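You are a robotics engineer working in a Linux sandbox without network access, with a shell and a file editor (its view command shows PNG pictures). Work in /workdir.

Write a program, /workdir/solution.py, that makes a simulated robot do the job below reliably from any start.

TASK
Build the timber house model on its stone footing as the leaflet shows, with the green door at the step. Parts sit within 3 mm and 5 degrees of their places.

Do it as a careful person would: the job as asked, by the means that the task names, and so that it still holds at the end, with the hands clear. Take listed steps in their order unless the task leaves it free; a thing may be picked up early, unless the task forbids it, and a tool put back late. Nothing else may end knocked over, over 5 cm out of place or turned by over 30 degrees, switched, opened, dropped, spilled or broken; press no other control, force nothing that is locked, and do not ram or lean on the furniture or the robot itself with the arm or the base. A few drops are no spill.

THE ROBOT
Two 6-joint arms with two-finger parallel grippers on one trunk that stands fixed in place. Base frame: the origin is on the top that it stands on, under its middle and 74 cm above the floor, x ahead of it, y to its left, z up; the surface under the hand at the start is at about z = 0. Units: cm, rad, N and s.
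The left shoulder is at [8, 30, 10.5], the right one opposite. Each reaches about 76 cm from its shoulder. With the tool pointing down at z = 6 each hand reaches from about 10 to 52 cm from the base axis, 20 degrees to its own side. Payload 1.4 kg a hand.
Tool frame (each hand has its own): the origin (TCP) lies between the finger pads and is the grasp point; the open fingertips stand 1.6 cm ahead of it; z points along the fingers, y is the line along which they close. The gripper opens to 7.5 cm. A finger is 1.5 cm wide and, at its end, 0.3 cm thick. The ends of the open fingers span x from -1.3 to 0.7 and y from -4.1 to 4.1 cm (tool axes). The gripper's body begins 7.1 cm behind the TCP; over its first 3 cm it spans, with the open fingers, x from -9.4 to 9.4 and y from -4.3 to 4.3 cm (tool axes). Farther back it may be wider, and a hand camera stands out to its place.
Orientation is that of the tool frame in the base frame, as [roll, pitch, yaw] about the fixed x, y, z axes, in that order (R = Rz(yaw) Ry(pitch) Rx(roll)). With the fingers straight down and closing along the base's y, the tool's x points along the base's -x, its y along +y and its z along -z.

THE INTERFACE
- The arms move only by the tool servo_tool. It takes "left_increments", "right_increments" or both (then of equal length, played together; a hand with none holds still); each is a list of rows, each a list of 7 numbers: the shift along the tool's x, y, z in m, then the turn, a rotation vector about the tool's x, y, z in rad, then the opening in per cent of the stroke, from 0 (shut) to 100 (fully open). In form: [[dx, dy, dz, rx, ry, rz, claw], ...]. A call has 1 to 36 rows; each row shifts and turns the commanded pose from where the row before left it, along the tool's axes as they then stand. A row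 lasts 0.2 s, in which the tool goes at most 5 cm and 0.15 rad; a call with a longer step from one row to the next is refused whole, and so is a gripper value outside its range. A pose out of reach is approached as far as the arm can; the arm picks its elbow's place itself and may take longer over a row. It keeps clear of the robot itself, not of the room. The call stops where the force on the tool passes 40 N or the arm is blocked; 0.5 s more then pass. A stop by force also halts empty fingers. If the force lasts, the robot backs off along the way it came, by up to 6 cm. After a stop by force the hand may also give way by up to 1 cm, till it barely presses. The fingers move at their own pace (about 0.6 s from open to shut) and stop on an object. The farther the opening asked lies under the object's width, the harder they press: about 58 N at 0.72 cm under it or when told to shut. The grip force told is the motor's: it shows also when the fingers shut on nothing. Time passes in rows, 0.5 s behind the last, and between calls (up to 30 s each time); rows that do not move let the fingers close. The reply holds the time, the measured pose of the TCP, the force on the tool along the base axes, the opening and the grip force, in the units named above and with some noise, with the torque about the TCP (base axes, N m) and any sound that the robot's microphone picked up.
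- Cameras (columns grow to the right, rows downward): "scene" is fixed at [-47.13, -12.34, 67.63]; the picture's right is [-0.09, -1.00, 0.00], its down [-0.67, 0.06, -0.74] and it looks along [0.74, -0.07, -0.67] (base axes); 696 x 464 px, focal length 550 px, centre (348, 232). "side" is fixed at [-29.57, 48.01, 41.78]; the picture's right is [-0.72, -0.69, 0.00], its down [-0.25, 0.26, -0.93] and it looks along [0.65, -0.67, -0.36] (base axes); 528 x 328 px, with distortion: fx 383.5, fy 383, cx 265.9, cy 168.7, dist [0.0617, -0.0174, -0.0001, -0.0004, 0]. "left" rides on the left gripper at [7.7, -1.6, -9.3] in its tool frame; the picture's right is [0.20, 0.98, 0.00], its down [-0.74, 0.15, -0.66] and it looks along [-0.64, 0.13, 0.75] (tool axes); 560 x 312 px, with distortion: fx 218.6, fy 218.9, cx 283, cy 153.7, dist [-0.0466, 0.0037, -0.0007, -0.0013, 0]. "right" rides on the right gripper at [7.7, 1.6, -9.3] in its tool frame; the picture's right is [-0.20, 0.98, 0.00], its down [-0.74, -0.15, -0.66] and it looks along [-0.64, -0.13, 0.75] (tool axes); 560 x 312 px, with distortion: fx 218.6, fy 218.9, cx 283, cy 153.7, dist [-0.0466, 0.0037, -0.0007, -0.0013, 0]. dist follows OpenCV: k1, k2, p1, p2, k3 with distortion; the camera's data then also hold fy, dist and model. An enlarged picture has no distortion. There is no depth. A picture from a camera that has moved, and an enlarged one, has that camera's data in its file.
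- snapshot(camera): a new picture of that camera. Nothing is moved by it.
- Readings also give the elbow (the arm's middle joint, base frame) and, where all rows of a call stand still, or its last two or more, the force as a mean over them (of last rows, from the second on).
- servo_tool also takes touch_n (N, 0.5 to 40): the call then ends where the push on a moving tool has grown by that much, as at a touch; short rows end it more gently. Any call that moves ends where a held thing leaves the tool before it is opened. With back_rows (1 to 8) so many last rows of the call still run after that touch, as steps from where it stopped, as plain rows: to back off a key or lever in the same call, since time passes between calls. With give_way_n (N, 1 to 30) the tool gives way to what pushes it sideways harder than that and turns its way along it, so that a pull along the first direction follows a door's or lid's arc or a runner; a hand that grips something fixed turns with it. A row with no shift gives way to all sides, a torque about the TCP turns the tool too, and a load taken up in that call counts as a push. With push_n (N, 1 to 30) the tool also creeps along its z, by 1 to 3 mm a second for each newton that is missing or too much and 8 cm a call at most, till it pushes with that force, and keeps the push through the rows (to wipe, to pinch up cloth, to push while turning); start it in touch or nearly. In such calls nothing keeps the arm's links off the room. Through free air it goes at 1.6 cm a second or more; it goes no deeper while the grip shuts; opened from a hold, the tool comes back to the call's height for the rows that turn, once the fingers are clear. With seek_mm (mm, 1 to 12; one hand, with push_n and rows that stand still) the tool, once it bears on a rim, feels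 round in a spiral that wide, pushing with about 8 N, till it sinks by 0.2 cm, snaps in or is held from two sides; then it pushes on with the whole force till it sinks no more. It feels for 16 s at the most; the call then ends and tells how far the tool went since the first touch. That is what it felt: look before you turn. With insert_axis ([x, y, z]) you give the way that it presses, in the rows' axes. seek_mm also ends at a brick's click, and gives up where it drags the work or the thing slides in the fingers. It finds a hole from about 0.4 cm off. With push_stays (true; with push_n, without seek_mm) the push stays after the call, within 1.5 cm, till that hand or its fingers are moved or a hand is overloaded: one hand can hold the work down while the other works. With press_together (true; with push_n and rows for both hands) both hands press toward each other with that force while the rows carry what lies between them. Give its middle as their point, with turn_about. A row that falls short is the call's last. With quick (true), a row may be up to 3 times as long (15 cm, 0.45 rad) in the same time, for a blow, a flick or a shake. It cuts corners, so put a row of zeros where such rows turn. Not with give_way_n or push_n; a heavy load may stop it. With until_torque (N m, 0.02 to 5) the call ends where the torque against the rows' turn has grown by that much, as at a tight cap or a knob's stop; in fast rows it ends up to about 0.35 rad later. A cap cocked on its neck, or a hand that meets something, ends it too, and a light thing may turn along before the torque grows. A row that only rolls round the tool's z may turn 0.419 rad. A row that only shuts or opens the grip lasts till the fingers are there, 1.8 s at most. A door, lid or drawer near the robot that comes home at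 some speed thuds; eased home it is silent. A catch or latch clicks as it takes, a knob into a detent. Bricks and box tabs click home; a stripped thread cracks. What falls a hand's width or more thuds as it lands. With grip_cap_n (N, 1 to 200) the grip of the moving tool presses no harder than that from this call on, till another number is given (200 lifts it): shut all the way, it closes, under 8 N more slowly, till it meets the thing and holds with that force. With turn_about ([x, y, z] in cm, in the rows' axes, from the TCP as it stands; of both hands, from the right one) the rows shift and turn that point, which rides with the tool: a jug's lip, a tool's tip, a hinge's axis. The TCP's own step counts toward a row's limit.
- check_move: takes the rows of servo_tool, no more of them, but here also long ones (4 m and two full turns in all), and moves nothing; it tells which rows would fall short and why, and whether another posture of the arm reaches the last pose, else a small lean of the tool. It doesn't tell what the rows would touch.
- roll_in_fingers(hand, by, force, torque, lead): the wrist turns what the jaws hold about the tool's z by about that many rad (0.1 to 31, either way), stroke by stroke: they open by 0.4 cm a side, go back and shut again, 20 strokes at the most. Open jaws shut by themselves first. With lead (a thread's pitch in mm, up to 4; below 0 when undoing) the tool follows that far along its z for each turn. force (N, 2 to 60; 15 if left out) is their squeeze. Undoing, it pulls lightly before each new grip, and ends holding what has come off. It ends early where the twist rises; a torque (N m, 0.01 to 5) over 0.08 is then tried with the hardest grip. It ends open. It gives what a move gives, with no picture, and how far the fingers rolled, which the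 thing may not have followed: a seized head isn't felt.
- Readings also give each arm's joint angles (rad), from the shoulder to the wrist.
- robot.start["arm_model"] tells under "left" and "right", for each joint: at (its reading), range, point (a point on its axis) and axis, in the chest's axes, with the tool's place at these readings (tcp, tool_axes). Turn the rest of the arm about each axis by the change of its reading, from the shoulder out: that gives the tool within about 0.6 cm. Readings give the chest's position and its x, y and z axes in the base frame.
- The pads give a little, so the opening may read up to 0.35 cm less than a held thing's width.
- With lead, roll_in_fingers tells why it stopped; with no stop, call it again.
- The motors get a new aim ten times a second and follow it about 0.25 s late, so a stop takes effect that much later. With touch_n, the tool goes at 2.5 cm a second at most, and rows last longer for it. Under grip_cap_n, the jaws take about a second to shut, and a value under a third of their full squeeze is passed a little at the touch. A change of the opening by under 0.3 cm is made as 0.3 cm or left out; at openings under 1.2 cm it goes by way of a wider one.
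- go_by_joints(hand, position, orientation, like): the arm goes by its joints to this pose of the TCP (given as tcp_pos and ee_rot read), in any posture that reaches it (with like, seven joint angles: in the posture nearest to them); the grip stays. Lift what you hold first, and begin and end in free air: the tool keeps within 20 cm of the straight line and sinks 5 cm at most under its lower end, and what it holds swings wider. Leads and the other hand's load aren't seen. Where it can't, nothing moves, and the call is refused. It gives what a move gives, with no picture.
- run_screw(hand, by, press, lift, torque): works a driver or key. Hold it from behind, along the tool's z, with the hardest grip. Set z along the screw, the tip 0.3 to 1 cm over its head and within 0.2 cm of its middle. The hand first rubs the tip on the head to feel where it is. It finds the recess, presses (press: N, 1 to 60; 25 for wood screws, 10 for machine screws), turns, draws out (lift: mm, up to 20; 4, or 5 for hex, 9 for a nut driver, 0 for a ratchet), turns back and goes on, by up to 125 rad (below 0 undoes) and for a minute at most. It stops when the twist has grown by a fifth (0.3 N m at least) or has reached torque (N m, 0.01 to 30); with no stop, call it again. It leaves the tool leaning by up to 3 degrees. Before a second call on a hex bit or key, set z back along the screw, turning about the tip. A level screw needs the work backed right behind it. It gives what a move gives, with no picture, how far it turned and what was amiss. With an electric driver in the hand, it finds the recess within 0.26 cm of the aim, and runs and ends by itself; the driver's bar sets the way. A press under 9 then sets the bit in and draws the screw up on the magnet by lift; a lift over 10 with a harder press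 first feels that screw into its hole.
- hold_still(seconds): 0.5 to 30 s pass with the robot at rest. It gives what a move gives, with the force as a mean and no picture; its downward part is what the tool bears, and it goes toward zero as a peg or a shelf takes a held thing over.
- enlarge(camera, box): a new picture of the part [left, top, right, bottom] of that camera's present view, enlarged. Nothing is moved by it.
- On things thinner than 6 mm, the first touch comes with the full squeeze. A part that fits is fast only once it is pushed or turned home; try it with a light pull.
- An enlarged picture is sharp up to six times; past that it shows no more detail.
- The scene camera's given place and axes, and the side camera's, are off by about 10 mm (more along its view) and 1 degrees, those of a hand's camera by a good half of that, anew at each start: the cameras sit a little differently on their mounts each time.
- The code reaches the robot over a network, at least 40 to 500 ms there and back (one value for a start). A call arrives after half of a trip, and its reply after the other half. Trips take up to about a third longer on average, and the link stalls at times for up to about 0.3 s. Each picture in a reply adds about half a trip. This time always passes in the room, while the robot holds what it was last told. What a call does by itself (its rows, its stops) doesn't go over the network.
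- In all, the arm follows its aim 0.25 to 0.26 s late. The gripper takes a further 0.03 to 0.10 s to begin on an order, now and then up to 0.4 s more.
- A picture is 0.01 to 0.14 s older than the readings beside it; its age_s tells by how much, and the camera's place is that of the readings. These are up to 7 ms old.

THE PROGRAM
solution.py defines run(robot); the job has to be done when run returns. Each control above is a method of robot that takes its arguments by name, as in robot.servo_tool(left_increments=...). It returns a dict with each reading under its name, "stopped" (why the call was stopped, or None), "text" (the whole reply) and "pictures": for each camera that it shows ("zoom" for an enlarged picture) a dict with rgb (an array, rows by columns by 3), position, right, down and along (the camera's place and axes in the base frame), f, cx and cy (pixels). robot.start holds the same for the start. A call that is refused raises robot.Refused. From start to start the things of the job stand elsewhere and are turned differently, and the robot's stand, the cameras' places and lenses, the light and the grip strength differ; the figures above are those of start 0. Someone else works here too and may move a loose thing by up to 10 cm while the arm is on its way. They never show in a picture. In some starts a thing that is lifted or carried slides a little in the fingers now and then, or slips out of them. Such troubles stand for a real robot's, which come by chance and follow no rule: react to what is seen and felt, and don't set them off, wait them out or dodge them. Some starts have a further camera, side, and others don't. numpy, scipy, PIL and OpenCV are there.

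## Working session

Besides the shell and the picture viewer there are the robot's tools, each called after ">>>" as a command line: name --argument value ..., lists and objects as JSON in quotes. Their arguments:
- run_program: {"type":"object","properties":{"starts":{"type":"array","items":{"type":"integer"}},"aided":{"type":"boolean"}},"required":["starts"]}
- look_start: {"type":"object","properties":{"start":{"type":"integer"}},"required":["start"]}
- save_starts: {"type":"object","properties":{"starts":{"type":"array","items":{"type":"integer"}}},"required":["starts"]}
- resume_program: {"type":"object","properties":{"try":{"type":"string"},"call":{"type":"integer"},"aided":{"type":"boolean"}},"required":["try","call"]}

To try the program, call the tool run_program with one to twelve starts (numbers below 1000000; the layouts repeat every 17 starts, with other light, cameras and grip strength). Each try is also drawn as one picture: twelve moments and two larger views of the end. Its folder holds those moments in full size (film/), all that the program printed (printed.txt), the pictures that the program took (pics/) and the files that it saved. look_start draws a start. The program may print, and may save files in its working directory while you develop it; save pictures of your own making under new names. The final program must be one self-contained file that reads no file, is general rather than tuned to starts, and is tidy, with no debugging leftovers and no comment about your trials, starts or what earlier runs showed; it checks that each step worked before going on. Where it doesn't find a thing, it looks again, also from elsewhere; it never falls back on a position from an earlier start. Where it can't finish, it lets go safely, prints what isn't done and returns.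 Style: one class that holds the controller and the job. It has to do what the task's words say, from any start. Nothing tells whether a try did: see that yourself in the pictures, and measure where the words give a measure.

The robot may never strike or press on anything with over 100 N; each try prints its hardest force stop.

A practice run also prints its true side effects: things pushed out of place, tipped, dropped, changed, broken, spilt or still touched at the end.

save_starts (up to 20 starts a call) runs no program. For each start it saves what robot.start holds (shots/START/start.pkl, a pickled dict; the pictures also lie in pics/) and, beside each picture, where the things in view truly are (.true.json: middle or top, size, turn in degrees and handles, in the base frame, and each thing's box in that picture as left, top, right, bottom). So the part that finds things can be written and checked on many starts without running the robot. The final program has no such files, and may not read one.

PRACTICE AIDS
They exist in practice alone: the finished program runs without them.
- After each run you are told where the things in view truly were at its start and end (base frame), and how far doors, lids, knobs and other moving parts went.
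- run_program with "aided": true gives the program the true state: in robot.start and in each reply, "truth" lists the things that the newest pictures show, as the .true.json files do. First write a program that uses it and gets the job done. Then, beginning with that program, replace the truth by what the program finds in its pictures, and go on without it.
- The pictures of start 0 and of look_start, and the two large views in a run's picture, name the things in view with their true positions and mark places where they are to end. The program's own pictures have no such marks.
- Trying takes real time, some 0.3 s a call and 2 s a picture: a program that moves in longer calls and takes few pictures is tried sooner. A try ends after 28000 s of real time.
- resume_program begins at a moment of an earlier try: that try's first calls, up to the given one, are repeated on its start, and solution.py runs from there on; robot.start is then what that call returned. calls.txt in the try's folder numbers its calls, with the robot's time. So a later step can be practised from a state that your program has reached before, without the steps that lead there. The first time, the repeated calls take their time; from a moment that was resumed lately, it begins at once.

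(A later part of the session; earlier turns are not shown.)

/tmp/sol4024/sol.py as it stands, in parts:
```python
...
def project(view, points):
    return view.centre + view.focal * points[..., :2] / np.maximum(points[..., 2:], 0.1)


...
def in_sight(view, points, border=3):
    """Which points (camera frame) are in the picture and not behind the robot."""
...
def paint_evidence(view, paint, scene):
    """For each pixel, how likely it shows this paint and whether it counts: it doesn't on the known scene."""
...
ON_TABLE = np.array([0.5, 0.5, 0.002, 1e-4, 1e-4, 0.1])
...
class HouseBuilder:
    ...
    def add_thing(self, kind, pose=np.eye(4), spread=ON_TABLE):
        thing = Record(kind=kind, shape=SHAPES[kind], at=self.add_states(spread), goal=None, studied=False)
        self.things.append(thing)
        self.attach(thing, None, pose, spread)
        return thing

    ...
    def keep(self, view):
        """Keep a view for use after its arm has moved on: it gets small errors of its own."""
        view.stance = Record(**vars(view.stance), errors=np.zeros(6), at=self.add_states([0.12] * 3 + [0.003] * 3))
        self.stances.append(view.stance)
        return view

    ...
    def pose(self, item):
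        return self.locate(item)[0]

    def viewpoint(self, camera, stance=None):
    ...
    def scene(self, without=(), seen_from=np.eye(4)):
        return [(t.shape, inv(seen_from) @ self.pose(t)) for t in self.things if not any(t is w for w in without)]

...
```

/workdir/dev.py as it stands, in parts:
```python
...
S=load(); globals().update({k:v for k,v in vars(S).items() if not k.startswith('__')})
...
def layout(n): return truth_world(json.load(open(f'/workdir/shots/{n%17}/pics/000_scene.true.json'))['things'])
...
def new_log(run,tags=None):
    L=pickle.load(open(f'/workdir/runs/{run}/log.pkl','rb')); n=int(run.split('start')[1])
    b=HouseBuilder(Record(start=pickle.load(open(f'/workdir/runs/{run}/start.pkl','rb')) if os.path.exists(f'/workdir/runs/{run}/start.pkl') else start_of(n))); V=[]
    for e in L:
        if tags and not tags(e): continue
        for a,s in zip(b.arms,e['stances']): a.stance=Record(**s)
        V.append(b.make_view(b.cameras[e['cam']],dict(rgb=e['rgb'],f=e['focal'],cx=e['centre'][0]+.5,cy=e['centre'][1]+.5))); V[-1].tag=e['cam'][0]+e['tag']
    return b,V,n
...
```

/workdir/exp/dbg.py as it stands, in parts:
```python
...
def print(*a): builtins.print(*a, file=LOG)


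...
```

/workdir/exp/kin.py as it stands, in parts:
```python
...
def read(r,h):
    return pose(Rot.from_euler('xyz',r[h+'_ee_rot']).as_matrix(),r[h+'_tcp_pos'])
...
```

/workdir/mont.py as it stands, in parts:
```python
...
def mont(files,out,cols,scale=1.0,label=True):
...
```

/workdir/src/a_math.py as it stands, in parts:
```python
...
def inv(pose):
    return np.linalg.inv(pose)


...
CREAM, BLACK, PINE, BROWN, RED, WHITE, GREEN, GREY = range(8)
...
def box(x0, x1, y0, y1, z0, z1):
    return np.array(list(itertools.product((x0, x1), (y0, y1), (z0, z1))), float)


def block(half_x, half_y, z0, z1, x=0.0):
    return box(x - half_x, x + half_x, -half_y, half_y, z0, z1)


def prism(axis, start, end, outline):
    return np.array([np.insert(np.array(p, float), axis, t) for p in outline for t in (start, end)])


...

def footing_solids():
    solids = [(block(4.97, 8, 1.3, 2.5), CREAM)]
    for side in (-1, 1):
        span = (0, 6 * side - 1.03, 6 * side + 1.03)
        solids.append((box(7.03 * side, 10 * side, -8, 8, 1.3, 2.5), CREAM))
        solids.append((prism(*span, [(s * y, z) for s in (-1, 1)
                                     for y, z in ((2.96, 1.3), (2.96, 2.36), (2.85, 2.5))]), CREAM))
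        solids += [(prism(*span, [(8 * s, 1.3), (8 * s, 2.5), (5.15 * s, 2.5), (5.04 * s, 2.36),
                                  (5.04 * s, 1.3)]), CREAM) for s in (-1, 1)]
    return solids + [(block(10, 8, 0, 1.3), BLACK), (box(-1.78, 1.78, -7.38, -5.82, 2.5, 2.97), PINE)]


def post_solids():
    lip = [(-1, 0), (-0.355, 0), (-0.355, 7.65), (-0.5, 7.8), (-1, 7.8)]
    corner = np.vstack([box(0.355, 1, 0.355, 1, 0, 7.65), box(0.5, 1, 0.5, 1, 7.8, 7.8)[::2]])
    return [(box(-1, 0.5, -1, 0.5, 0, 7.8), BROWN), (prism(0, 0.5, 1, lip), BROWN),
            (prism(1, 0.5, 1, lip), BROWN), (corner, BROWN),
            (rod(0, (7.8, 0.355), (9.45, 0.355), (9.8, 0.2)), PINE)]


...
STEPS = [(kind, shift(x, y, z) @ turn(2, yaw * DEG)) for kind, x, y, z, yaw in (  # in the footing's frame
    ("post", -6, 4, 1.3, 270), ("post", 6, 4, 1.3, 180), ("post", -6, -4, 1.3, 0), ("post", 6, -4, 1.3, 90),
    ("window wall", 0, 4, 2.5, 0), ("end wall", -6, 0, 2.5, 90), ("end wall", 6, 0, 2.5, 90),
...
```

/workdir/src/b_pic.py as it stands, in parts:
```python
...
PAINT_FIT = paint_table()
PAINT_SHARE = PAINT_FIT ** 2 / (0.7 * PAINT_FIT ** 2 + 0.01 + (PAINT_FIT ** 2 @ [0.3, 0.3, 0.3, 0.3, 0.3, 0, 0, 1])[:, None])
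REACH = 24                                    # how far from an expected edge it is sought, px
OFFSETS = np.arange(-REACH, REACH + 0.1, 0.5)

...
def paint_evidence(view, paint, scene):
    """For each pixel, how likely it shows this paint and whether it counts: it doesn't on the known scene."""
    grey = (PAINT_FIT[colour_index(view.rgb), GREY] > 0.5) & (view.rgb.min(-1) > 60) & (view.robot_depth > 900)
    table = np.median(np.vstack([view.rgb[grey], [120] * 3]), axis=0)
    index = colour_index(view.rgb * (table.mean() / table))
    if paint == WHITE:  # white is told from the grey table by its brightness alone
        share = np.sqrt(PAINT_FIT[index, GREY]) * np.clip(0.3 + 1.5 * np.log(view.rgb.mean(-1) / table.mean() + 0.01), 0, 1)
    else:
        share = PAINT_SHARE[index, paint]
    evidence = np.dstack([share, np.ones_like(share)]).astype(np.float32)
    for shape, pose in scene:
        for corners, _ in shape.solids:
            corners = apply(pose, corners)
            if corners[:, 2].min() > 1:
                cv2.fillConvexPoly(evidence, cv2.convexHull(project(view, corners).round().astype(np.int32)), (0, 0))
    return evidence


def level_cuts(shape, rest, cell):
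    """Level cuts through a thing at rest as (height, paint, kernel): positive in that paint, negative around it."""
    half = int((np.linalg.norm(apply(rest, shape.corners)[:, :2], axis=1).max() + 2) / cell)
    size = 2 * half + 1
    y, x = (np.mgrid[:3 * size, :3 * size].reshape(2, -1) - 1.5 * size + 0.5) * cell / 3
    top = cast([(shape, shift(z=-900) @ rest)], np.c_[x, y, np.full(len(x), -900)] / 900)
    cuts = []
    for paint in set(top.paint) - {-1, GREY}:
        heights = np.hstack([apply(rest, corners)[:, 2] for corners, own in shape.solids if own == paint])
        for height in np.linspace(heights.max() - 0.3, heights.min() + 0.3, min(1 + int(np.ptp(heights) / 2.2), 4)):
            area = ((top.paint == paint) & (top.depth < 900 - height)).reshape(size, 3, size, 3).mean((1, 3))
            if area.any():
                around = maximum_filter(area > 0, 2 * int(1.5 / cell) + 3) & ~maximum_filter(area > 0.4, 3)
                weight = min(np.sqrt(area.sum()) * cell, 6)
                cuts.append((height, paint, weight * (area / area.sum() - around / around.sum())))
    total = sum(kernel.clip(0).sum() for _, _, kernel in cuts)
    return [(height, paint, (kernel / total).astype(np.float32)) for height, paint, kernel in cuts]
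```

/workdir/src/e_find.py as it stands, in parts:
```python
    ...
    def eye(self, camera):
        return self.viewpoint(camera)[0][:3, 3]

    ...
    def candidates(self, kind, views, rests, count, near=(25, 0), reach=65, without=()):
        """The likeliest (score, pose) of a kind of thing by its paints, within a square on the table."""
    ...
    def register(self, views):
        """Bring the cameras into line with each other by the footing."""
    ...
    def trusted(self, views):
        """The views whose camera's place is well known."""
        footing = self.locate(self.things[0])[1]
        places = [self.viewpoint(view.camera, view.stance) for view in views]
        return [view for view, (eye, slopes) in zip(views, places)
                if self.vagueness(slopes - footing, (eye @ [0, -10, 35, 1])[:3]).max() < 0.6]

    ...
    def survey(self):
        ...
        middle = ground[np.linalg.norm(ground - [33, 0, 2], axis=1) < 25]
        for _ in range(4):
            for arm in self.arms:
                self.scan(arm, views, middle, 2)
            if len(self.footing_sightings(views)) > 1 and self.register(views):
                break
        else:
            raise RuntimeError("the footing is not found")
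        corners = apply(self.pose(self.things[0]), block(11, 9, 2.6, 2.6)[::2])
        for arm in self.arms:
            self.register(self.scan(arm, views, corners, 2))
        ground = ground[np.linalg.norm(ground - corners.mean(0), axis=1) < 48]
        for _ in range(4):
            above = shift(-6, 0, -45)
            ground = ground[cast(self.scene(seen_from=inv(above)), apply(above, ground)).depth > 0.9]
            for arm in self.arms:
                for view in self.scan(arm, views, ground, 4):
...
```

```bash
cd /workdir; sed -n '/FOUND/,$p' runs/016_start18/log.txt | grep -v 'steer [0-9]' | cut -c1-170
```

```text
FOUND [('footing', [39.4, 16.1]), ('roof', [44.7, -21.4]), ('plate', [22.3, -12.8]), ('ridge beam', [29.9, -8.7]), ('plate', [14.3, 2.4]), ('leaflet', [60.5, 15.1]), ('ra
=== STEP post [-6.  4.] call 42 clock 119 cpu 64
      [d1 c44] 
      [d2 c47] 
      [d3] err [ 0.04 -0.12  0.  ] yaw -0 tilt 0.0/0
   study post 2 30.1 [24.5 24.4 13.9]
      [d4 c50] 
      [d5 c53] 
      [d6] err [-0.08  0.05  0.  ] yaw 1 tilt 0.0/0
   study post 2 19.6 [13.9 13.5 13.2]
      [d7 c56] 
      [d8 c59] 
      [d9] err [ 2.55  5.23 -3.9 ] yaw -37 tilt 90.0/0
   study post 2 [] []
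      [d10 c62] 
      [d11] err [ 2.53  5.19 -3.9 ] yaw -37 tilt 90.0/0
   study post 3 [] []
      [d12 c65] 
      [d13] err [ 2.53  5.19 -3.9 ] yaw -37 tilt 90.0/0
   study post 4 [] []
      [d14 c68] 
      [d15] err [7.97 5.65 0.  ] yaw 50 tilt 90.0/90
   study post 5 [] []
      [d16 c71] 
      [d17] err [7.97 5.65 0.  ] yaw 50 tilt 90.0/90
   study post 6 [] []
      [d18 c74] 
      [d19 c77] 
      [d20] err [ 0.01 -0.07  0.  ] yaw 0 tilt 0.0/0
   study post 2 30.9 [23.6 23.4 22.8]
PLAN post left 7.9 [24.1 39.8  0. ] direct
      [d21 c81] err [-0.01 -0.03  0.  ] yaw 1 tilt 0.0/0
      [d22 c82] err [-0.   -0.03  0.  ] yaw 1 tilt 0.0/0
      steered 0.12 [ 4.  1. -8.  4.  4.  1.]
      [d23 c84] err [-0.   -0.03  0.  ] yaw 1 tilt 0.0/0
      steered 0.1 [ 3.  2. -8.  5.  3. -1.]
   picked -0.15 1.96
   hold [ 0.   0.  -0.1] [-0.12 -0.   -0.26 -0.   -0.01  0.  ]
      [d24 c88] err [0.08 0.01 0.06] yaw 1 tilt 0.2/1
      [d25 c92] err [0.17 0.05 0.05] yaw 0 tilt 0.3/0
      [d26 c96] err [0.14 0.03 0.19] yaw 0 tilt 0.6/0
   misfit [0.26 3.49] 45.7 0.65 [-0.3 -0.1 -0.5]
      steered 0.07 [ 1.  3.  0.  1.  1. -0.]
      [d27 c104] err [0.13 0.05 0.24] yaw 0 tilt 0.3/0
   misfit [0.07 1.54] 41.3 0.67 [-1.1 -0.3  0.1]
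      [d28 c109] err [0.21 0.02 0.27] yaw -0 tilt 0.4/0
   misfit [0.21 0.67] 21.6 0.76 [ 0.3 -0.9 -0.5]
      [d29 c114] err [0.2  0.02 0.24] yaw -0 tilt 0.6/0
   misfit [0.21 0.04] 17.0 0.72 [-0.1  0.6  0.1]
      [d30 c120] err [0.03 0.1  0.29] yaw -0 tilt 0.2/0
   released [-0.09 -0.09 -0.21  0.   -0.   -0.01] 94.2 0.85
=== STEP post [6. 4.] call 120 clock 300 cpu 97
      [d31 c123] err [0.03 0.1  0.29] yaw -0 tilt 0.2/0
      [d32 c126] err [0.03 0.1  0.29] yaw -0 tilt 0.2/0
      [d33] err [7.99 5.66 0.01] yaw 50 tilt 90.0/90
   study post 2 [] []
      [d34 c129] err [0.03 0.1  0.29] yaw -0 tilt 0.2/0
      [d35] err [7.99 5.66 0.01] yaw 50 tilt 90.0/90
   study post 3 [] []
      [d36 c132] err [0.03 0.1  0.29] yaw -0 tilt 0.2/0
      [d37] err [7.99 5.66 0.01] yaw 50 tilt 90.0/90
   study post 4 [] []
      [d38 c135] err [0.03 0.1  0.29] yaw -0 tilt 0.2/0
      [d39] err [7.99 5.66 0.01] yaw 50 tilt 90.0/90
   study post 5 [] []
      [d40 c138] err [0.03 0.1  0.29] yaw -0 tilt 0.2/0
      [d41] err [7.99 5.66 0.01] yaw 50 tilt 90.0/90
   study post 6 [] []
PLAN post left 6.6 [20.3 21.4  0. ] direct
      [d42 c143] err [ 0.14 -0.09  0.01] yaw -0 tilt 0.0/0
      [d43 c144] err [ 0.13 -0.08  0.01] yaw -0 tilt 0.0/0
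      steered 0.09 [ 6. -1.  2. -5.  4.  3.]
      [d44 c146] err [ 0.14 -0.08  0.01] yaw -0 tilt 0.0/0
      steered 0.1 [ 6. -0.  2. -6.  4.  3.]
   picked 0.06 1.96
   hold [ 0.6  0.  -0.2] [-0.1  -0.   -0.14 -0.   -0.    0.  ]
      [d45 c150] err [ 0.   -0.08  0.22] yaw -0 tilt 0.8/0
      [d46 c154] err [0.07 0.11 0.06] yaw 1 tilt 0.7/1
      [d47 c158] err [0.11 0.1  0.13] yaw 0 tilt 0.7/0
   misfit [0.61 3.13] 35.9 0.48 [-2.4  0.6 -0.8]
      steered 0.08 [ 0.  2.  1. -4.  1.  3.]
      [d48 c163] err [ 0.2  -0.03  0.23] yaw 0 tilt 0.2/1
   misfit [0.09 1.53] 36.0 0.89 [-3.1  0.8 -1.4]
      [d49 c168] err [0.15 0.   0.12] yaw 0 tilt 0.7/1
   misfit [0.15 0.62] 15.6 0.76 [0.6 1.  0.1]
      [d50 c173] err [0.14 0.01 0.11] yaw 0 tilt 0.7/1
   misfit [0.15 0.11] 14.1 0.8 [-0.8 -0.3  0.2]
      [d51 c179] err [0.19 0.06 0.47] yaw 1 tilt 0.2/0
   released [-0.01 -0.17 -0.03  0.   -0.   -0.01] 84.2 0.57
=== STEP post [-6. -4.] call 179 clock 409 cpu 120
      [d52 c182] err [0.19 0.06 0.47] yaw 1 tilt 0.2/0
      [d53 c185] err [0.19 0.06 0.47] yaw 1 tilt 0.2/0
      [d54] err [7.98 5.63 0.01] yaw 50 tilt 90.0/90
   study post 2 [] []
      [d55 c188] err [0.19 0.06 0.47] yaw 1 tilt 0.2/0
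      [d56] err [7.98 5.63 0.01] yaw 50 tilt 90.0/90
   study post 3 [] []
      [d57 c191] err [0.19 0.06 0.47] yaw 1 tilt 0.2/0
      [d58] err [7.98 5.63 0.01] yaw 50 tilt 90.0/90
   study post 4 [] []
      [d59 c194] err [0.19 0.06 0.47] yaw 1 tilt 0.2/0
      [d60] err [7.98 5.63 0.01] yaw 50 tilt 90.0/90
   study post 5 [] []
      [d61 c197] err [0.19 0.06 0.47] yaw 1 tilt 0.2/0
      [d62] err [7.98 5.63 0.01] yaw 50 tilt 90.0/90
   study post 6 [] []
PLAN post left 7.6 [16.8 35.6  0. ] direct
      [d63 c201] err [ 0.03 -0.06  0.01] yaw 1 tilt 0.0/0
      [d64 c202] err [ 0.04 -0.05  0.01] yaw 1 tilt 0.0/0
      steered 0.04 [  2. -13.   1.  -1.   3.   6.]
      [d65 c204] err [ 0.03 -0.04  0.01] yaw 1 tilt 0.0/0
      steered 0.05 [  2. -12.   1.  -0.   3.   2.]
   picked 0.04 1.94
   hold [-0.1  0.  -0.4] [-0.06 -0.   -0.08  0.   -0.01  0.  ]
      [d66 c208] err [0.05 0.   0.08] yaw 0 tilt 0.6/1
      [d67 c212] err [0.14 0.01 0.04] yaw 0 tilt 0.7/1
      [d68 c216] err [0.06 0.01 0.03] yaw 0 tilt 0.7/1
   misfit [0.56 3.03] 35.7 0.34 [-1.1  0.3 -1. ]
      steered 0.06 [ 2.  5. -4.  1.  4.  6.]
      [d69 c222] err [ 0.1  -0.02  0.16] yaw 1 tilt 0.5/1
   misfit [0.11 1.66] 35.5 0.52 [0.5 0.  0.3]
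      steered 0.07 [ 3.  3.  1. -3.  2.  1.]
      [d70 c228] err [0.1  0.08 0.3 ] yaw 0 tilt 0.1/0
   misfit [0.02 1.6 ] 35.7 0.57 [-1.2 -0.3 -0.9]
      [d71 c233] err [ 0.19 -0.01  0.35] yaw 0 tilt 0.3/0
   misfit [0.2  0.65] 17.2 0.52 [ 1.  -0.1 -0.1]
      [d72 c238] err [ 0.18 -0.02  0.33] yaw 0 tilt 0.2/0
   misfit [ 0.21 -0.07] 13.2 0.56 [1.3 0.2 0.7]
      [d73 c244] err [0.04 0.13 0.31] yaw -0 tilt 0.3/0
   released [-0.09  0.03 -0.19 -0.    0.   -0.01] 86.4 0.81
=== STEP post [ 6. -4.] call 244 clock 532 cpu 143
      [d74 c247] err [0.04 0.13 0.31] yaw -0 tilt 0.3/0
      [d75 c250] err [0.04 0.13 0.31] yaw -0 tilt 0.3/0
      [d76] err [7.94 5.64 0.01] yaw 50 tilt 90.0/90
   study post 2 [] []
      [d77 c253] err [0.04 0.13 0.31] yaw -0 tilt 0.3/0
      [d78] err [7.94 5.64 0.01] yaw 50 tilt 90.0/90
   study post 3 [] []
      [d79 c256] err [0.04 0.13 0.31] yaw -0 tilt 0.3/0
      [d80] err [7.94 5.64 0.01] yaw 50 tilt 90.0/90
   study post 4 [] []
      [d81 c259] err [0.04 0.13 0.31] yaw -0 tilt 0.3/0
      [d82] err [7.94 5.64 0.01] yaw 50 tilt 90.0/90
   study post 5 [] []
      [d83 c262] err [0.04 0.13 0.31] yaw -0 tilt 0.3/0
      [d84] err [7.94 5.64 0.01] yaw 50 tilt 90.0/90
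   study post 6 [] []
PLAN post left 3.0 [34.5 64.9  1. ] [27. 44.]
      [d85 c266] err [7.91 5.64 0.01] yaw 50 tilt 90.0/90
      [d86 c267] err [7.88 5.69 0.01] yaw 49 tilt 90.0/90
      steered 0.04 [ 3. -2.  3. -4.  6.  3.]
      [d87 c269] err [7.88 5.7  0.01] yaw 49 tilt 90.0/90
      steered 0.05 [ 3. -2.  4. -4.  5.  2.]
   picked -0.0 0.0
Traceback (most recent call last):
  File "solution.py", line 1688, in run
    b.build()
    ~~~~~~~^^
  File "solution.py", line 1583, in build
    self.install(kind, place)
    ~~~~~~~~~~~~^^^^^^^^^^^^^
  File "solution.py", line 1682, in install
    return HouseBuilder.install(s, kind, place)
           ~~~~~~~~~~~~~~~~~~~~^^^^^^^^^^^^^^^^
  File "solution.py", line 1573, in install
    self.pick(plan)
    ~~~~~~~~~^^^^^^
  File "solution.py", line 1678, in pick
    s.current = plan.thing; return HouseBuilder.pick(s, plan)
                                   ~~~~~~~~~~~~~~~~~^^^^^^^^^
  File "solution.py", line 1488, in pick
    raise RuntimeError(f"the {thing.kind} is not gripped")
RuntimeError: the post is not gripped
```

```bash
cd /workdir && sed -n '1,/FOUND/p' runs/016_start18/log.txt | cut -c1-150 | tail -28
```

```text
plate [(0.66, [29.0, -8.7]), (0.62, [13.7, 2.6]), (0.59, [14.6, 2.8]), (0.56, [30.0, -8.7]), (0.39, [31.2, 60.7]), (0.37, [-8.9, -25.7])]
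       [29.  -8.7] (29.8, [(71.0, 0.87)])
plate [(0.62, [13.7, 2.1]), (0.6, [14.6, 2.4]), (0.38, [32.1, 59.8]), (0.36, [-8.9, -26.2]), (0.31, [33.2, 32.7]), (0.3, [32.1, 38.1])]
       [13.7  2.1] (45.1, [(109.5, 0.86)])
leaflet [(0.22, [-1.5, 63.8]), (0.14, [19.2, 46.0]), (0.13, [-8.9, 17.9]), (0.13, [20.7, 57.8]), (0.13, [65.1, 37.1]), (0.11, [60.6, 12.0])]
       [-1.5 63.8] (-2.0, [(5.3, 0.08)])
       [19.2 46. ] (-15.9, [(64.4, 0.2)])
       [-8.9 17.9] (-33.3, [(80.6, 0.04)])
       [20.7 57.8] (-8.6, [(26.6, 0.13)])
       [65.1 37.1] (-16.9, [(80.0, 0.24)])
       [60.6 12. ] (56.4, [(144.8, 0.84)])
full rack [(0.2, [37.9, 38.7]), (0.16, [35.4, 34.3]), (0.15, [43.6, 48.7]), (0.14, [40.4, 44.3]), (0.13, [31.6, 36.2]), (0.11, [34.8, 29.9])]
       [37.9 38.7] (28.1, [(111.3, 0.7)])
gable [(0.47, [38.0, -1.0]), (0.43, [38.4, -2.9]), (0.41, [36.8, -9.2]), (0.38, [37.6, -7.4]), (0.24, [32.4, 59.4]), (0.21, [31.6, 60.6])]
       [38. -1.] (29.4, [(78.8, 0.82)])
gable [(0.4, [36.4, -9.2]), (0.38, [37.6, -7.4]), (0.24, [32.4, 59.4]), (0.21, [31.6, 60.6]), (0.18, [21.6, 22.6]), (0.18, [33.2, 59.4])]
       [36.4 -9.2] (11.5, [(40.6, 0.73)])
post [(0.42, [20.4, 21.4]), (0.32, [17.2, 35.8]), (0.31, [35.5, 65.5]), (0.26, [24.4, 39.8]), (0.22, [19.7, 19.7]), (0.21, [25.9, 37.7])]
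       [20.4 21.4] (29.7, [(73.7, 0.85)])
post [(0.33, [17.2, 35.8]), (0.31, [35.1, 65.1]), (0.27, [24.4, 39.8]), (0.22, [25.9, 37.7]), (0.21, [17.0, 35.0]), (0.21, [29.2, 53.4])]
       [17.2 35.8] (17.4, [(41.6, 0.87)])
post [(0.31, [35.1, 65.1]), (0.27, [24.4, 39.8]), (0.21, [29.2, 53.8]), (0.21, [32.0, 59.0]), (0.2, [25.9, 37.7]), (0.17, [-8.4, -17.7])]
       [35.1 65.1] (1.1, [(5.7, 0.63)])
post [(0.27, [24.4, 39.8]), (0.2, [25.9, 37.7]), (0.17, [-8.4, -17.7]), (0.15, [68.0, -13.2]), (0.15, [31.6, -1.7]), (0.13, [72.0, -22.3])]
       [24.4 39.8] (20.4, [(47.1, 0.88)])
chimney [(0.27, [26.3, -23.8]), (0.21, [26.8, -25.0]), (0.21, [29.9, 63.0]), (0.2, [9.1, 0.2]), (0.19, [1.3, 36.0]), (0.18, [4.8, 58.9])]
       [ 26.3 -23.8] (12.6, [(33.6, 0.83)])
FOUND [('footing', [39.4, 16.1]), ('roof', [44.7, -21.4]), ('plate', [22.3, -12.8]), ('ridge beam', [29.9, -8.7]), ('plate', [14.3, 2.4]), ('leaflet',
```

View /workdir/runs/016_start18/d070_fit.jpg

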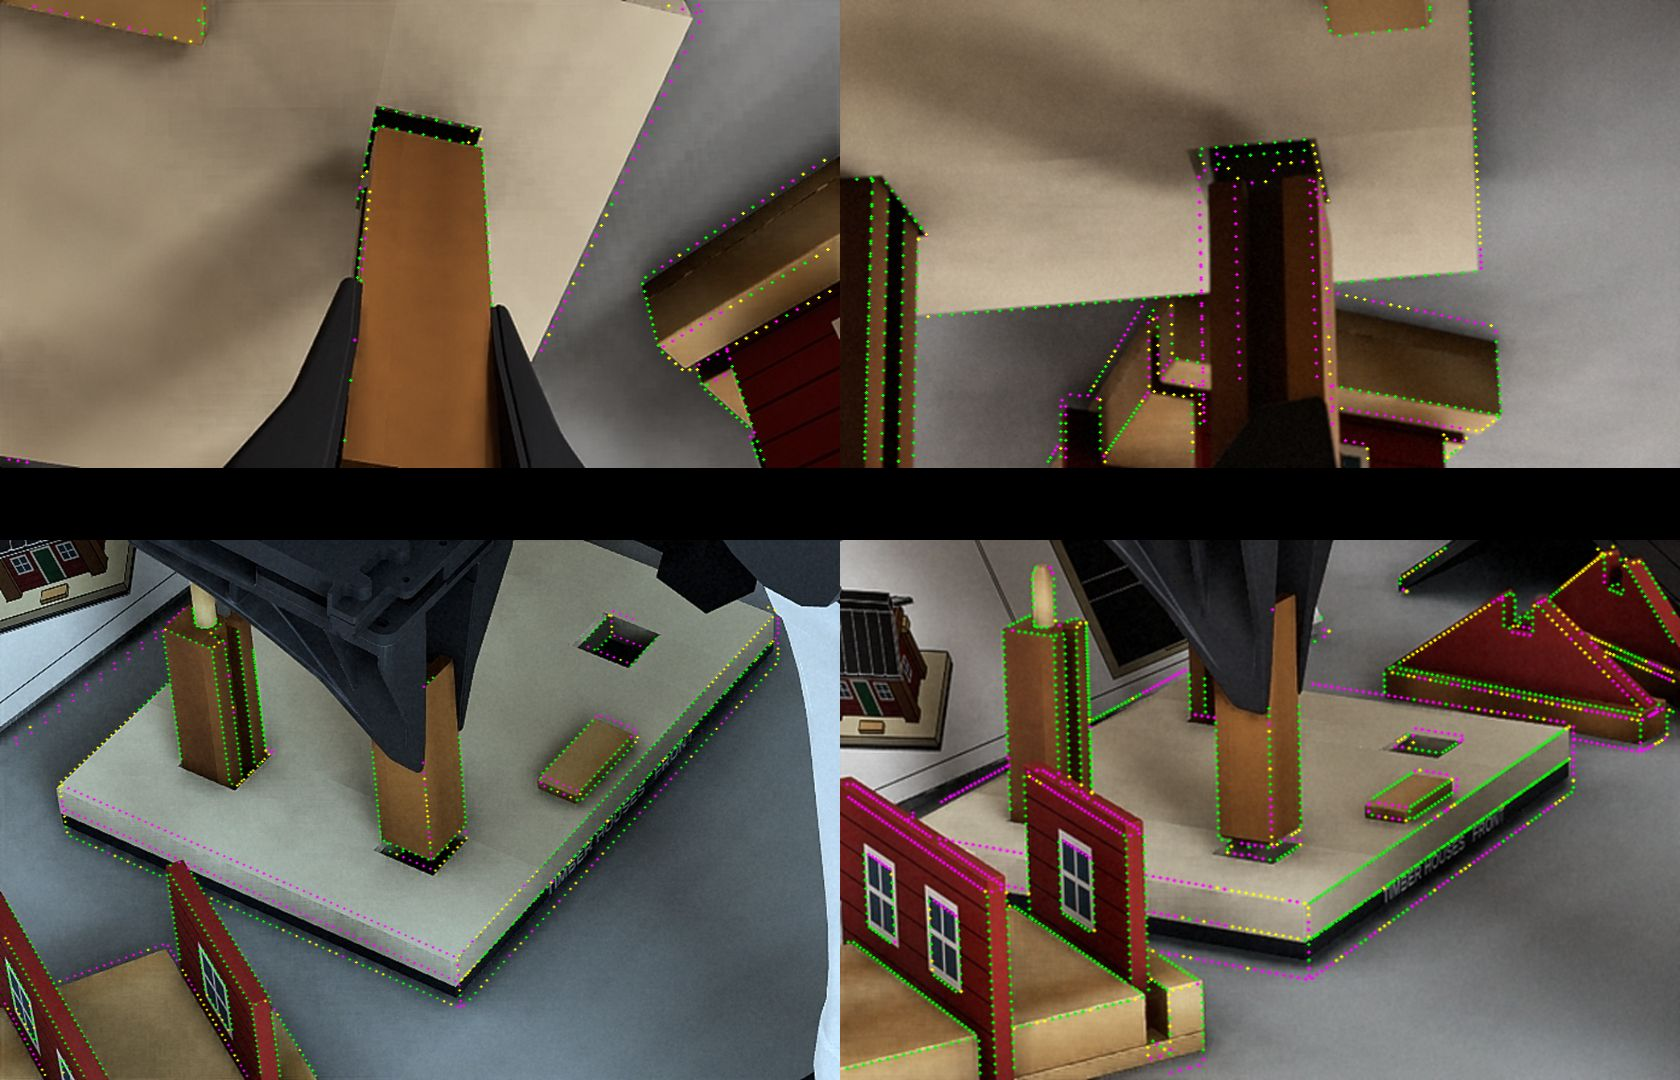

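```bash
cd /workdir && python3 - <<'EOF'
s=open('src/a_math.py').read()
a=s.index('def footing_solids'); b=s.index('def post_solids')
s=s[:a]+'''def footing_solids():
    solids = [(block(4.97, 8, 0.8, 2), CREAM)]
    for side in (-1, 1):
        span = (0, 6 * side - 1.03, 6 * side + 1.03)
        solids.append((box(7.03 * side, 10 * side, -8, 8, 0.8, 2), CREAM))
        solids.append((prism(*span, [(s * y, z) for s in (-1, 1)
                                     for y, z in ((2.96, 0.8), (2.96, 1.86), (2.85, 2))]), CREAM))
        solids += [(prism(*span, [(8 * s, 0.8), (8 * s, 2), (5.15 * s, 2), (5.04 * s, 1.86),
                                  (5.04 * s, 0.8)]), CREAM) for s in (-1, 1)]
    return solids + [(block(10, 8, 0, 0.8), BLACK), (box(-1.78, 1.78, -7.38, -5.82, 2, 2.5), PINE)]


'''+s[b:]
a=s.index('    ("post", -6, 4, 1.3'); b=s.index('TIP = ')
s=s[:a]+'''    ("post", -6, 4, 0.8, 270), ("post", 6, 4, 0.8, 180), ("post", -6, -4, 0.8, 0), ("post", 6, -4, 0.8, 90),
    ("window wall", 0, 4, 2, 0), ("end wall", -6, 0, 2, 90), ("end wall", 6, 0, 2, 90),
    ("door wall", 0, -4, 2, 0), ("plate", 0, 4, 8.6, 0), ("plate", 0, -4, 8.6, 0),
    ("gable", -6, 0, 9.6, 0), ("gable", 6, 0, 9.6, 0), ("ridge beam", 0, 0, 12.45, 0),
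    ("roof", 0, 0, 9.45, 0), ("chimney", 0, 0, 15.85, 0))]
'''+s[b:]
open('src/a_math.py','w').write(s)
s=open('src/e_find.py').read()
s=s.replace("block(11, 9, 2.6, 2.6)","block(11, 9, 2.1, 2.1)")
open('src/e_find.py','w').write(s)
s=open('src/b_pic.py').read()
s=s.replace('''        share = np.sqrt(PAINT_FIT[index, GREY]) * np.clip(0.3 + 1.5 * np.log(view.rgb.mean(-1) / table.mean() + 0.01), 0, 1)
''','''        brighter = np.log(view.rgb.mean(-1) / table.mean() + 0.01)
        share = np.sqrt(PAINT_FIT[index, GREY]) * np.clip(0.3 + 1.5 * brighter, 0, 1)
        share = cv2.morphologyEx(share, cv2.MORPH_CLOSE, np.ones((CL, CL)))  # print and holes count as white
''')
s=s.replace("REACH = 24 ","CL = 15\nREACH = 24 ")
open('src/b_pic.py','w').write(s)
EOF
cat > /tmp/t8.py <<'EOF'
from dev import *
for run in sys.argv[1:]:
    b,V,n=new_log(run); V=V[2:] if '014' in run else V; k=len(b.cameras)+2
    for v in V:
        if v.camera.name in('left','right'): b.keep(v)
    b.register(V[:k]); b.register(V[k:k+2]); b.register(V[k+2:k+4]); T=b.trusted(V)
    G=b.pose(b.things[0])@inv(layout(n)[0][1])
    for kk,P in layout(n)[1:]:
        if kk in('roof','plate','ridge beam'): b.add_thing(kk,G@P,ON_TABLE*.5)
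    F=b.pose(b.things[0]); L=(F@[0,22.5,0,1])[:2]
    for cl in(1,9,17,29):
        S.CL=cl; c=b.candidates('leaflet',T,[np.eye(4)],8)
        print('#',run,cl,' '.join('%.2f%s'%(s,'*' if np.linalg.norm(p[:2,3]-L)<8 else '') for s,p in c))
EOF
(./py /tmp/t8.py 014_start49 014_start34 016_start18 014_start42 | grep  '^#' > /tmp/o1.txt & ./py /tmp/t8.py 014_start37 014_start48 014_start35 | grep  '^#' > /tmp/o2.txt; wait); cat /tmp/o1.txt /tmp/o2.txt
```

```text
# 014_start49 1 0.14 0.10 0.10* 0.10 0.10 0.08 0.08 0.08
# 014_start49 9 0.15 0.13* 0.12 0.11 0.10 0.09 0.08 0.07
# 014_start49 17 0.15 0.14 0.14* 0.13 0.11 0.10 0.10 0.08
# 014_start49 29 0.17 0.15 0.15 0.14* 0.11 0.10 0.10* 0.10
# 014_start34 1 0.14 0.12 0.11 0.10 0.08
# 014_start34 9 0.19 0.12 0.11 0.11 0.10 0.08 0.06
# 014_start34 17 0.23* 0.11 0.11 0.09 0.09 0.06
# 014_start34 29 0.23* 0.10 0.10 0.10 0.09 0.09 0.06
# 016_start18 1 0.16 0.16 0.13 0.11 0.11 0.10* 0.10 0.09
# 016_start18 9 0.17 0.16 0.16 0.14* 0.12 0.12 0.11 0.10
# 016_start18 17 0.17 0.17 0.15 0.15* 0.15 0.14 0.14 0.12
# 016_start18 29 0.16* 0.15 0.15 0.15 0.14 0.14 0.12 0.10
# 014_start42 1 0.17 0.16 0.13 0.13* 0.13 0.12 0.08 0.06
# 014_start42 9 0.17* 0.17 0.15 0.12 0.09 0.07 0.07
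# 014_start42 17 0.19* 0.17 0.17 0.13 0.11 0.10 0.07 0.07
# 014_start42 29 0.19* 0.18 0.17 0.14 0.14 0.13 0.10 0.08
# 014_start37 1 0.14 0.11 0.11 0.11 0.11 0.08 0.08 0.08
# 014_start37 9 0.14 0.14 0.13 0.10 0.09 0.07 0.07 0.07
# 014_start37 17 0.16 0.15 0.14 0.13 0.11 0.08 0.07 0.07
# 014_start37 29 0.15 0.15 0.14 0.14 0.08 0.08 0.07
# 014_start48 1 0.15* 0.11 0.10 0.09 0.09 0.09 0.08 0.07
# 014_start48 9 0.21* 0.12 0.11 0.11 0.10 0.08 0.08 0.08
# 014_start48 17 0.24 0.12 0.12 0.10 0.09 0.09 0.09 0.09
# 014_start48 29 0.24 0.13 0.10 0.10 0.10 0.09 0.09 0.09
# 014_start35 1 0.13* 0.12 0.11 0.10 0.10 0.09 0.09 0.08
# 014_start35 9 0.15* 0.13 0.13 0.10 0.10 0.10 0.09 0.08
# 014_start35 17 0.17* 0.14 0.13 0.10 0.10 0.09 0.09 0.09
# 014_start35 29 0.17* 0.15 0.14 0.10 0.10 0.10 0.09 0.09
```

```bash
cd /workdir && cat > /tmp/t9.py <<'EOF'
from dev import *
ims=[]
for run in sys.argv[1:]:
    b,V,n=new_log(run); V=V[2:] if '014' in run else V; k=len(b.cameras)+2
    for v in V:
        if v.camera.name in('left','right'): b.keep(v)
    b.register(V[:k]); b.register(V[k:k+2]); b.register(V[k+2:k+4]); T=b.trusted(V)
    xs=25+np.arange(-65,65,.5); ys=np.arange(-65,65,.5); ground=np.stack(np.meshgrid(xs,ys),-1)
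    for v in (T[0],T[4]): ims.append(cv2.resize(cv2.applyColorMap((255*paint_evidence(v,WHITE,[])[...,0]).astype(np.uint8),cv2.COLORMAP_TURBO),(260,260)))
    for paint,h in((WHITE,1),(WHITE,9),(WHITE,17)):
        cells,total=np.insert(ground,2,h,axis=2).astype(np.float32),np.float32([.05,.7])
        for view in T:
            eye=b.viewpoint(view.camera,view.stance)[0]; pic=paint_evidence(view,paint,b.scene((),eye))
            pts=cv2.transform(cells,inv(eye)[:3]); seen=cv2.remap(pic,project(view,pts).astype(np.float32),None,cv2.INTER_LINEAR)
            total=total+seen*in_sight(view,pts)[...,None]
        im=cv2.applyColorMap((255*(total[...,0]/total[...,1]).clip(0,1)).astype(np.uint8),cv2.COLORMAP_TURBO)
        ims.append(im[::-1].copy())
mont(ims,'v/a.png',5,1.1)
EOF
./py /tmp/t9.py 016_start18 014_start37 014_start49 014_start34 >/dev/null
```

```text
(no output)
```

View /workdir/v/a.png

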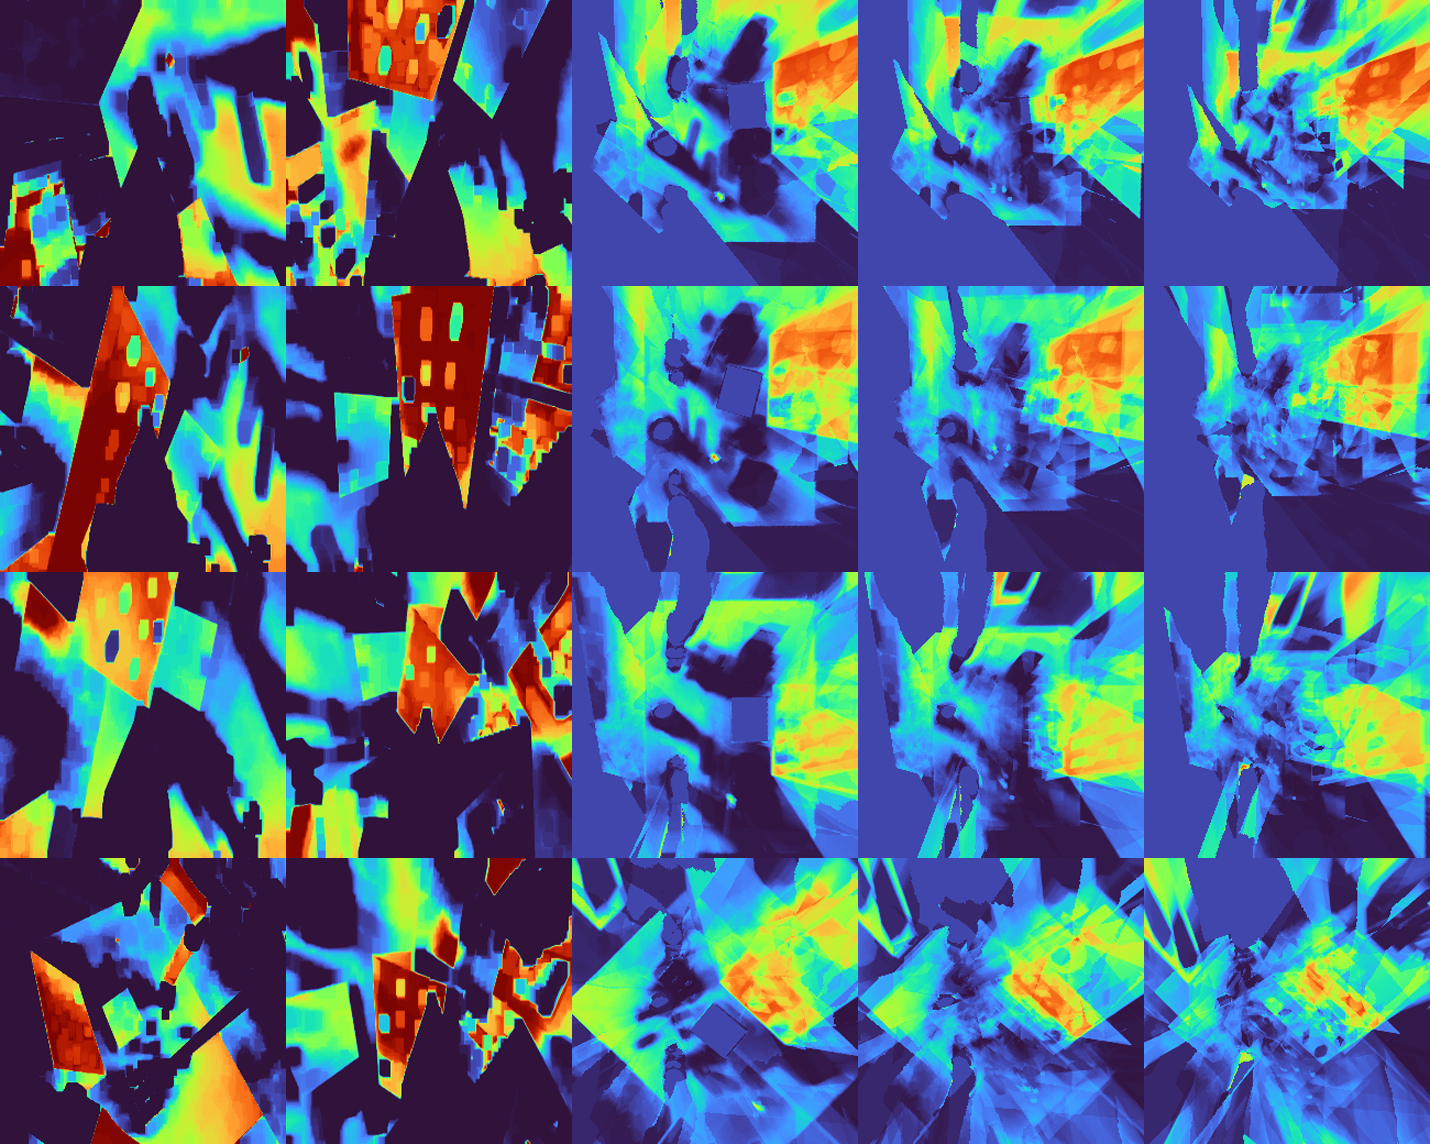

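```bash
cd /workdir && python3 - <<'EOF'
s=open('src/b_pic.py').read()
s=s.replace("weight * (area / area.sum() - around / around.sum())","weight * (area / area.sum() - AW * around / around.sum())")
s=s.replace("CL = 15","CL = 15\nAW = 1")
open('src/b_pic.py','w').write(s)
s=open('/tmp/t8.py').read()
s=s.replace("F=b.pose(b.things[0]); L=(F@[0,22.5,0,1])[:2]","L={1:(60,16),3:(57,21),8:(61,15),15:(60,-8),0:(49,0),14:(48.7,0)}[n%17]")
s=s.replace("for cl in(1,9,17,29):","for cl in(1,.75,.55):").replace("S.CL=cl;","S.AW=cl;").replace("'*' if np.linalg.norm(p[:2,3]-L)<8","'*%.0f'%np.linalg.norm(p[:2,3]-L) if np.linalg.norm(p[:2,3]-L)<12")
s+='''    S.AW=1; C={14:(55,-46)}.get(n%17) or [P for kk,P in layout(n) if kk=='chimney'][0][:2,3]
    for cl in (1,15):
        S.CL=cl; c=b.candidates('chimney',T,[np.eye(4)],8); print('#  chim',cl,' '.join('%.2f%s'%(s,'*' if np.linalg.norm(p[:2,3]-C)<3 else '') for s,p in c))
'''
open('/tmp/t8.py','w').write(s)
EOF
(./py /tmp/t8.py 014_start49 014_start34 016_start18 014_start42 | grep  '^#' > /tmp/o1.txt & ./py /tmp/t8.py 014_start37 014_start48 014_start35 | grep  '^#' > /tmp/o2.txt; wait); cat /tmp/o1.txt /tmp/o2.txt
```

```text
# 014_start49 1 0.15 0.13 0.13*1 0.12 0.11 0.10 0.09 0.07
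# 014_start49 0.75 0.23*1 0.23 0.20 0.17 0.14 0.13 0.13 0.13
# 014_start49 0.55 0.31 0.31*1 0.31*11 0.24 0.21 0.20 0.19 0.16
#  chim 1 0.21* 0.18 0.13 0.12 0.11 0.11 0.11 0.11
#  chim 15 0.23* 0.17 0.11 0.10 0.10 0.10 0.10 0.10
# 014_start34 1 0.22*2 0.11 0.11 0.10 0.09 0.06
# 014_start34 0.75 0.32*2 0.17 0.16 0.15 0.13 0.10 0.10 0.09
# 014_start34 0.55 0.40*2 0.23 0.23 0.19 0.19 0.19 0.14 0.14
#  chim 1 0.19* 0.18 0.17 0.16 0.14 0.13 0.13 0.12
#  chim 15 0.20* 0.16 0.15 0.15 0.14 0.12 0.12 0.11
# 016_start18 1 0.17 0.17 0.16 0.15*7 0.13 0.13 0.13 0.11
# 016_start18 0.75 0.31 0.28*6 0.23 0.22 0.21 0.20 0.20 0.17
# 016_start18 0.55 0.42 0.28 0.27 0.27 0.26 0.23 0.17 0.10
#  chim 1 0.20* 0.17 0.17 0.14 0.13 0.13 0.13 0.12
#  chim 15 0.22* 0.14 0.14 0.13 0.13 0.12 0.12 0.12
# 014_start42 1 0.18*0 0.17 0.17 0.13 0.10 0.10 0.07 0.07
# 014_start42 0.75 0.31*0 0.28 0.24 0.21 0.18 0.11 0.10
# 014_start42 0.55 0.40*0 0.39*12 0.30 0.27 0.24 0.16 0.16 0.12
#  chim 1 0.19* 0.15 0.15 0.14 0.14 0.12 0.11 0.11
#  chim 15 0.22* 0.14 0.14 0.13 0.11 0.11 0.10 0.10
# 014_start37 1 0.15*1 0.15 0.14 0.12 0.10 0.08 0.07 0.07
# 014_start37 0.75 0.27 0.26*2 0.21 0.20 0.18 0.12 0.11 0.10
# 014_start37 0.55 0.38 0.37 0.37*2 0.25 0.16 0.14 0.08
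#  chim 1 0.24* 0.16 0.15 0.14 0.14 0.12 0.12 0.12
#  chim 15 0.28* 0.14 0.13 0.13 0.12 0.12 0.11 0.11
# 014_start48 1 0.23*2 0.12 0.11 0.10 0.09 0.09 0.09 0.09
# 014_start48 0.75 0.32*2 0.18 0.17 0.16 0.15 0.15 0.12 0.10
# 014_start48 0.55 0.40*3 0.25 0.24 0.19 0.19 0.18 0.15 0.14
#  chim 1 0.18 0.16 0.16 0.16* 0.14 0.13 0.12 0.11
#  chim 15 0.16* 0.16 0.15 0.15 0.13 0.12 0.12 0.12
# 014_start35 1 0.16*3 0.14 0.14 0.12 0.10 0.10 0.09 0.09
# 014_start35 0.75 0.29*1 0.28 0.25 0.16 0.16 0.16 0.15 0.14
# 014_start35 0.55 0.39 0.39*1 0.24 0.23 0.21 0.21 0.19 0.18
#  chim 1 0.19* 0.17 0.16 0.15 0.14 0.14 0.14 0.13
#  chim 15 0.20* 0.16 0.13 0.12 0.12 0.12 0.12 0.11
```

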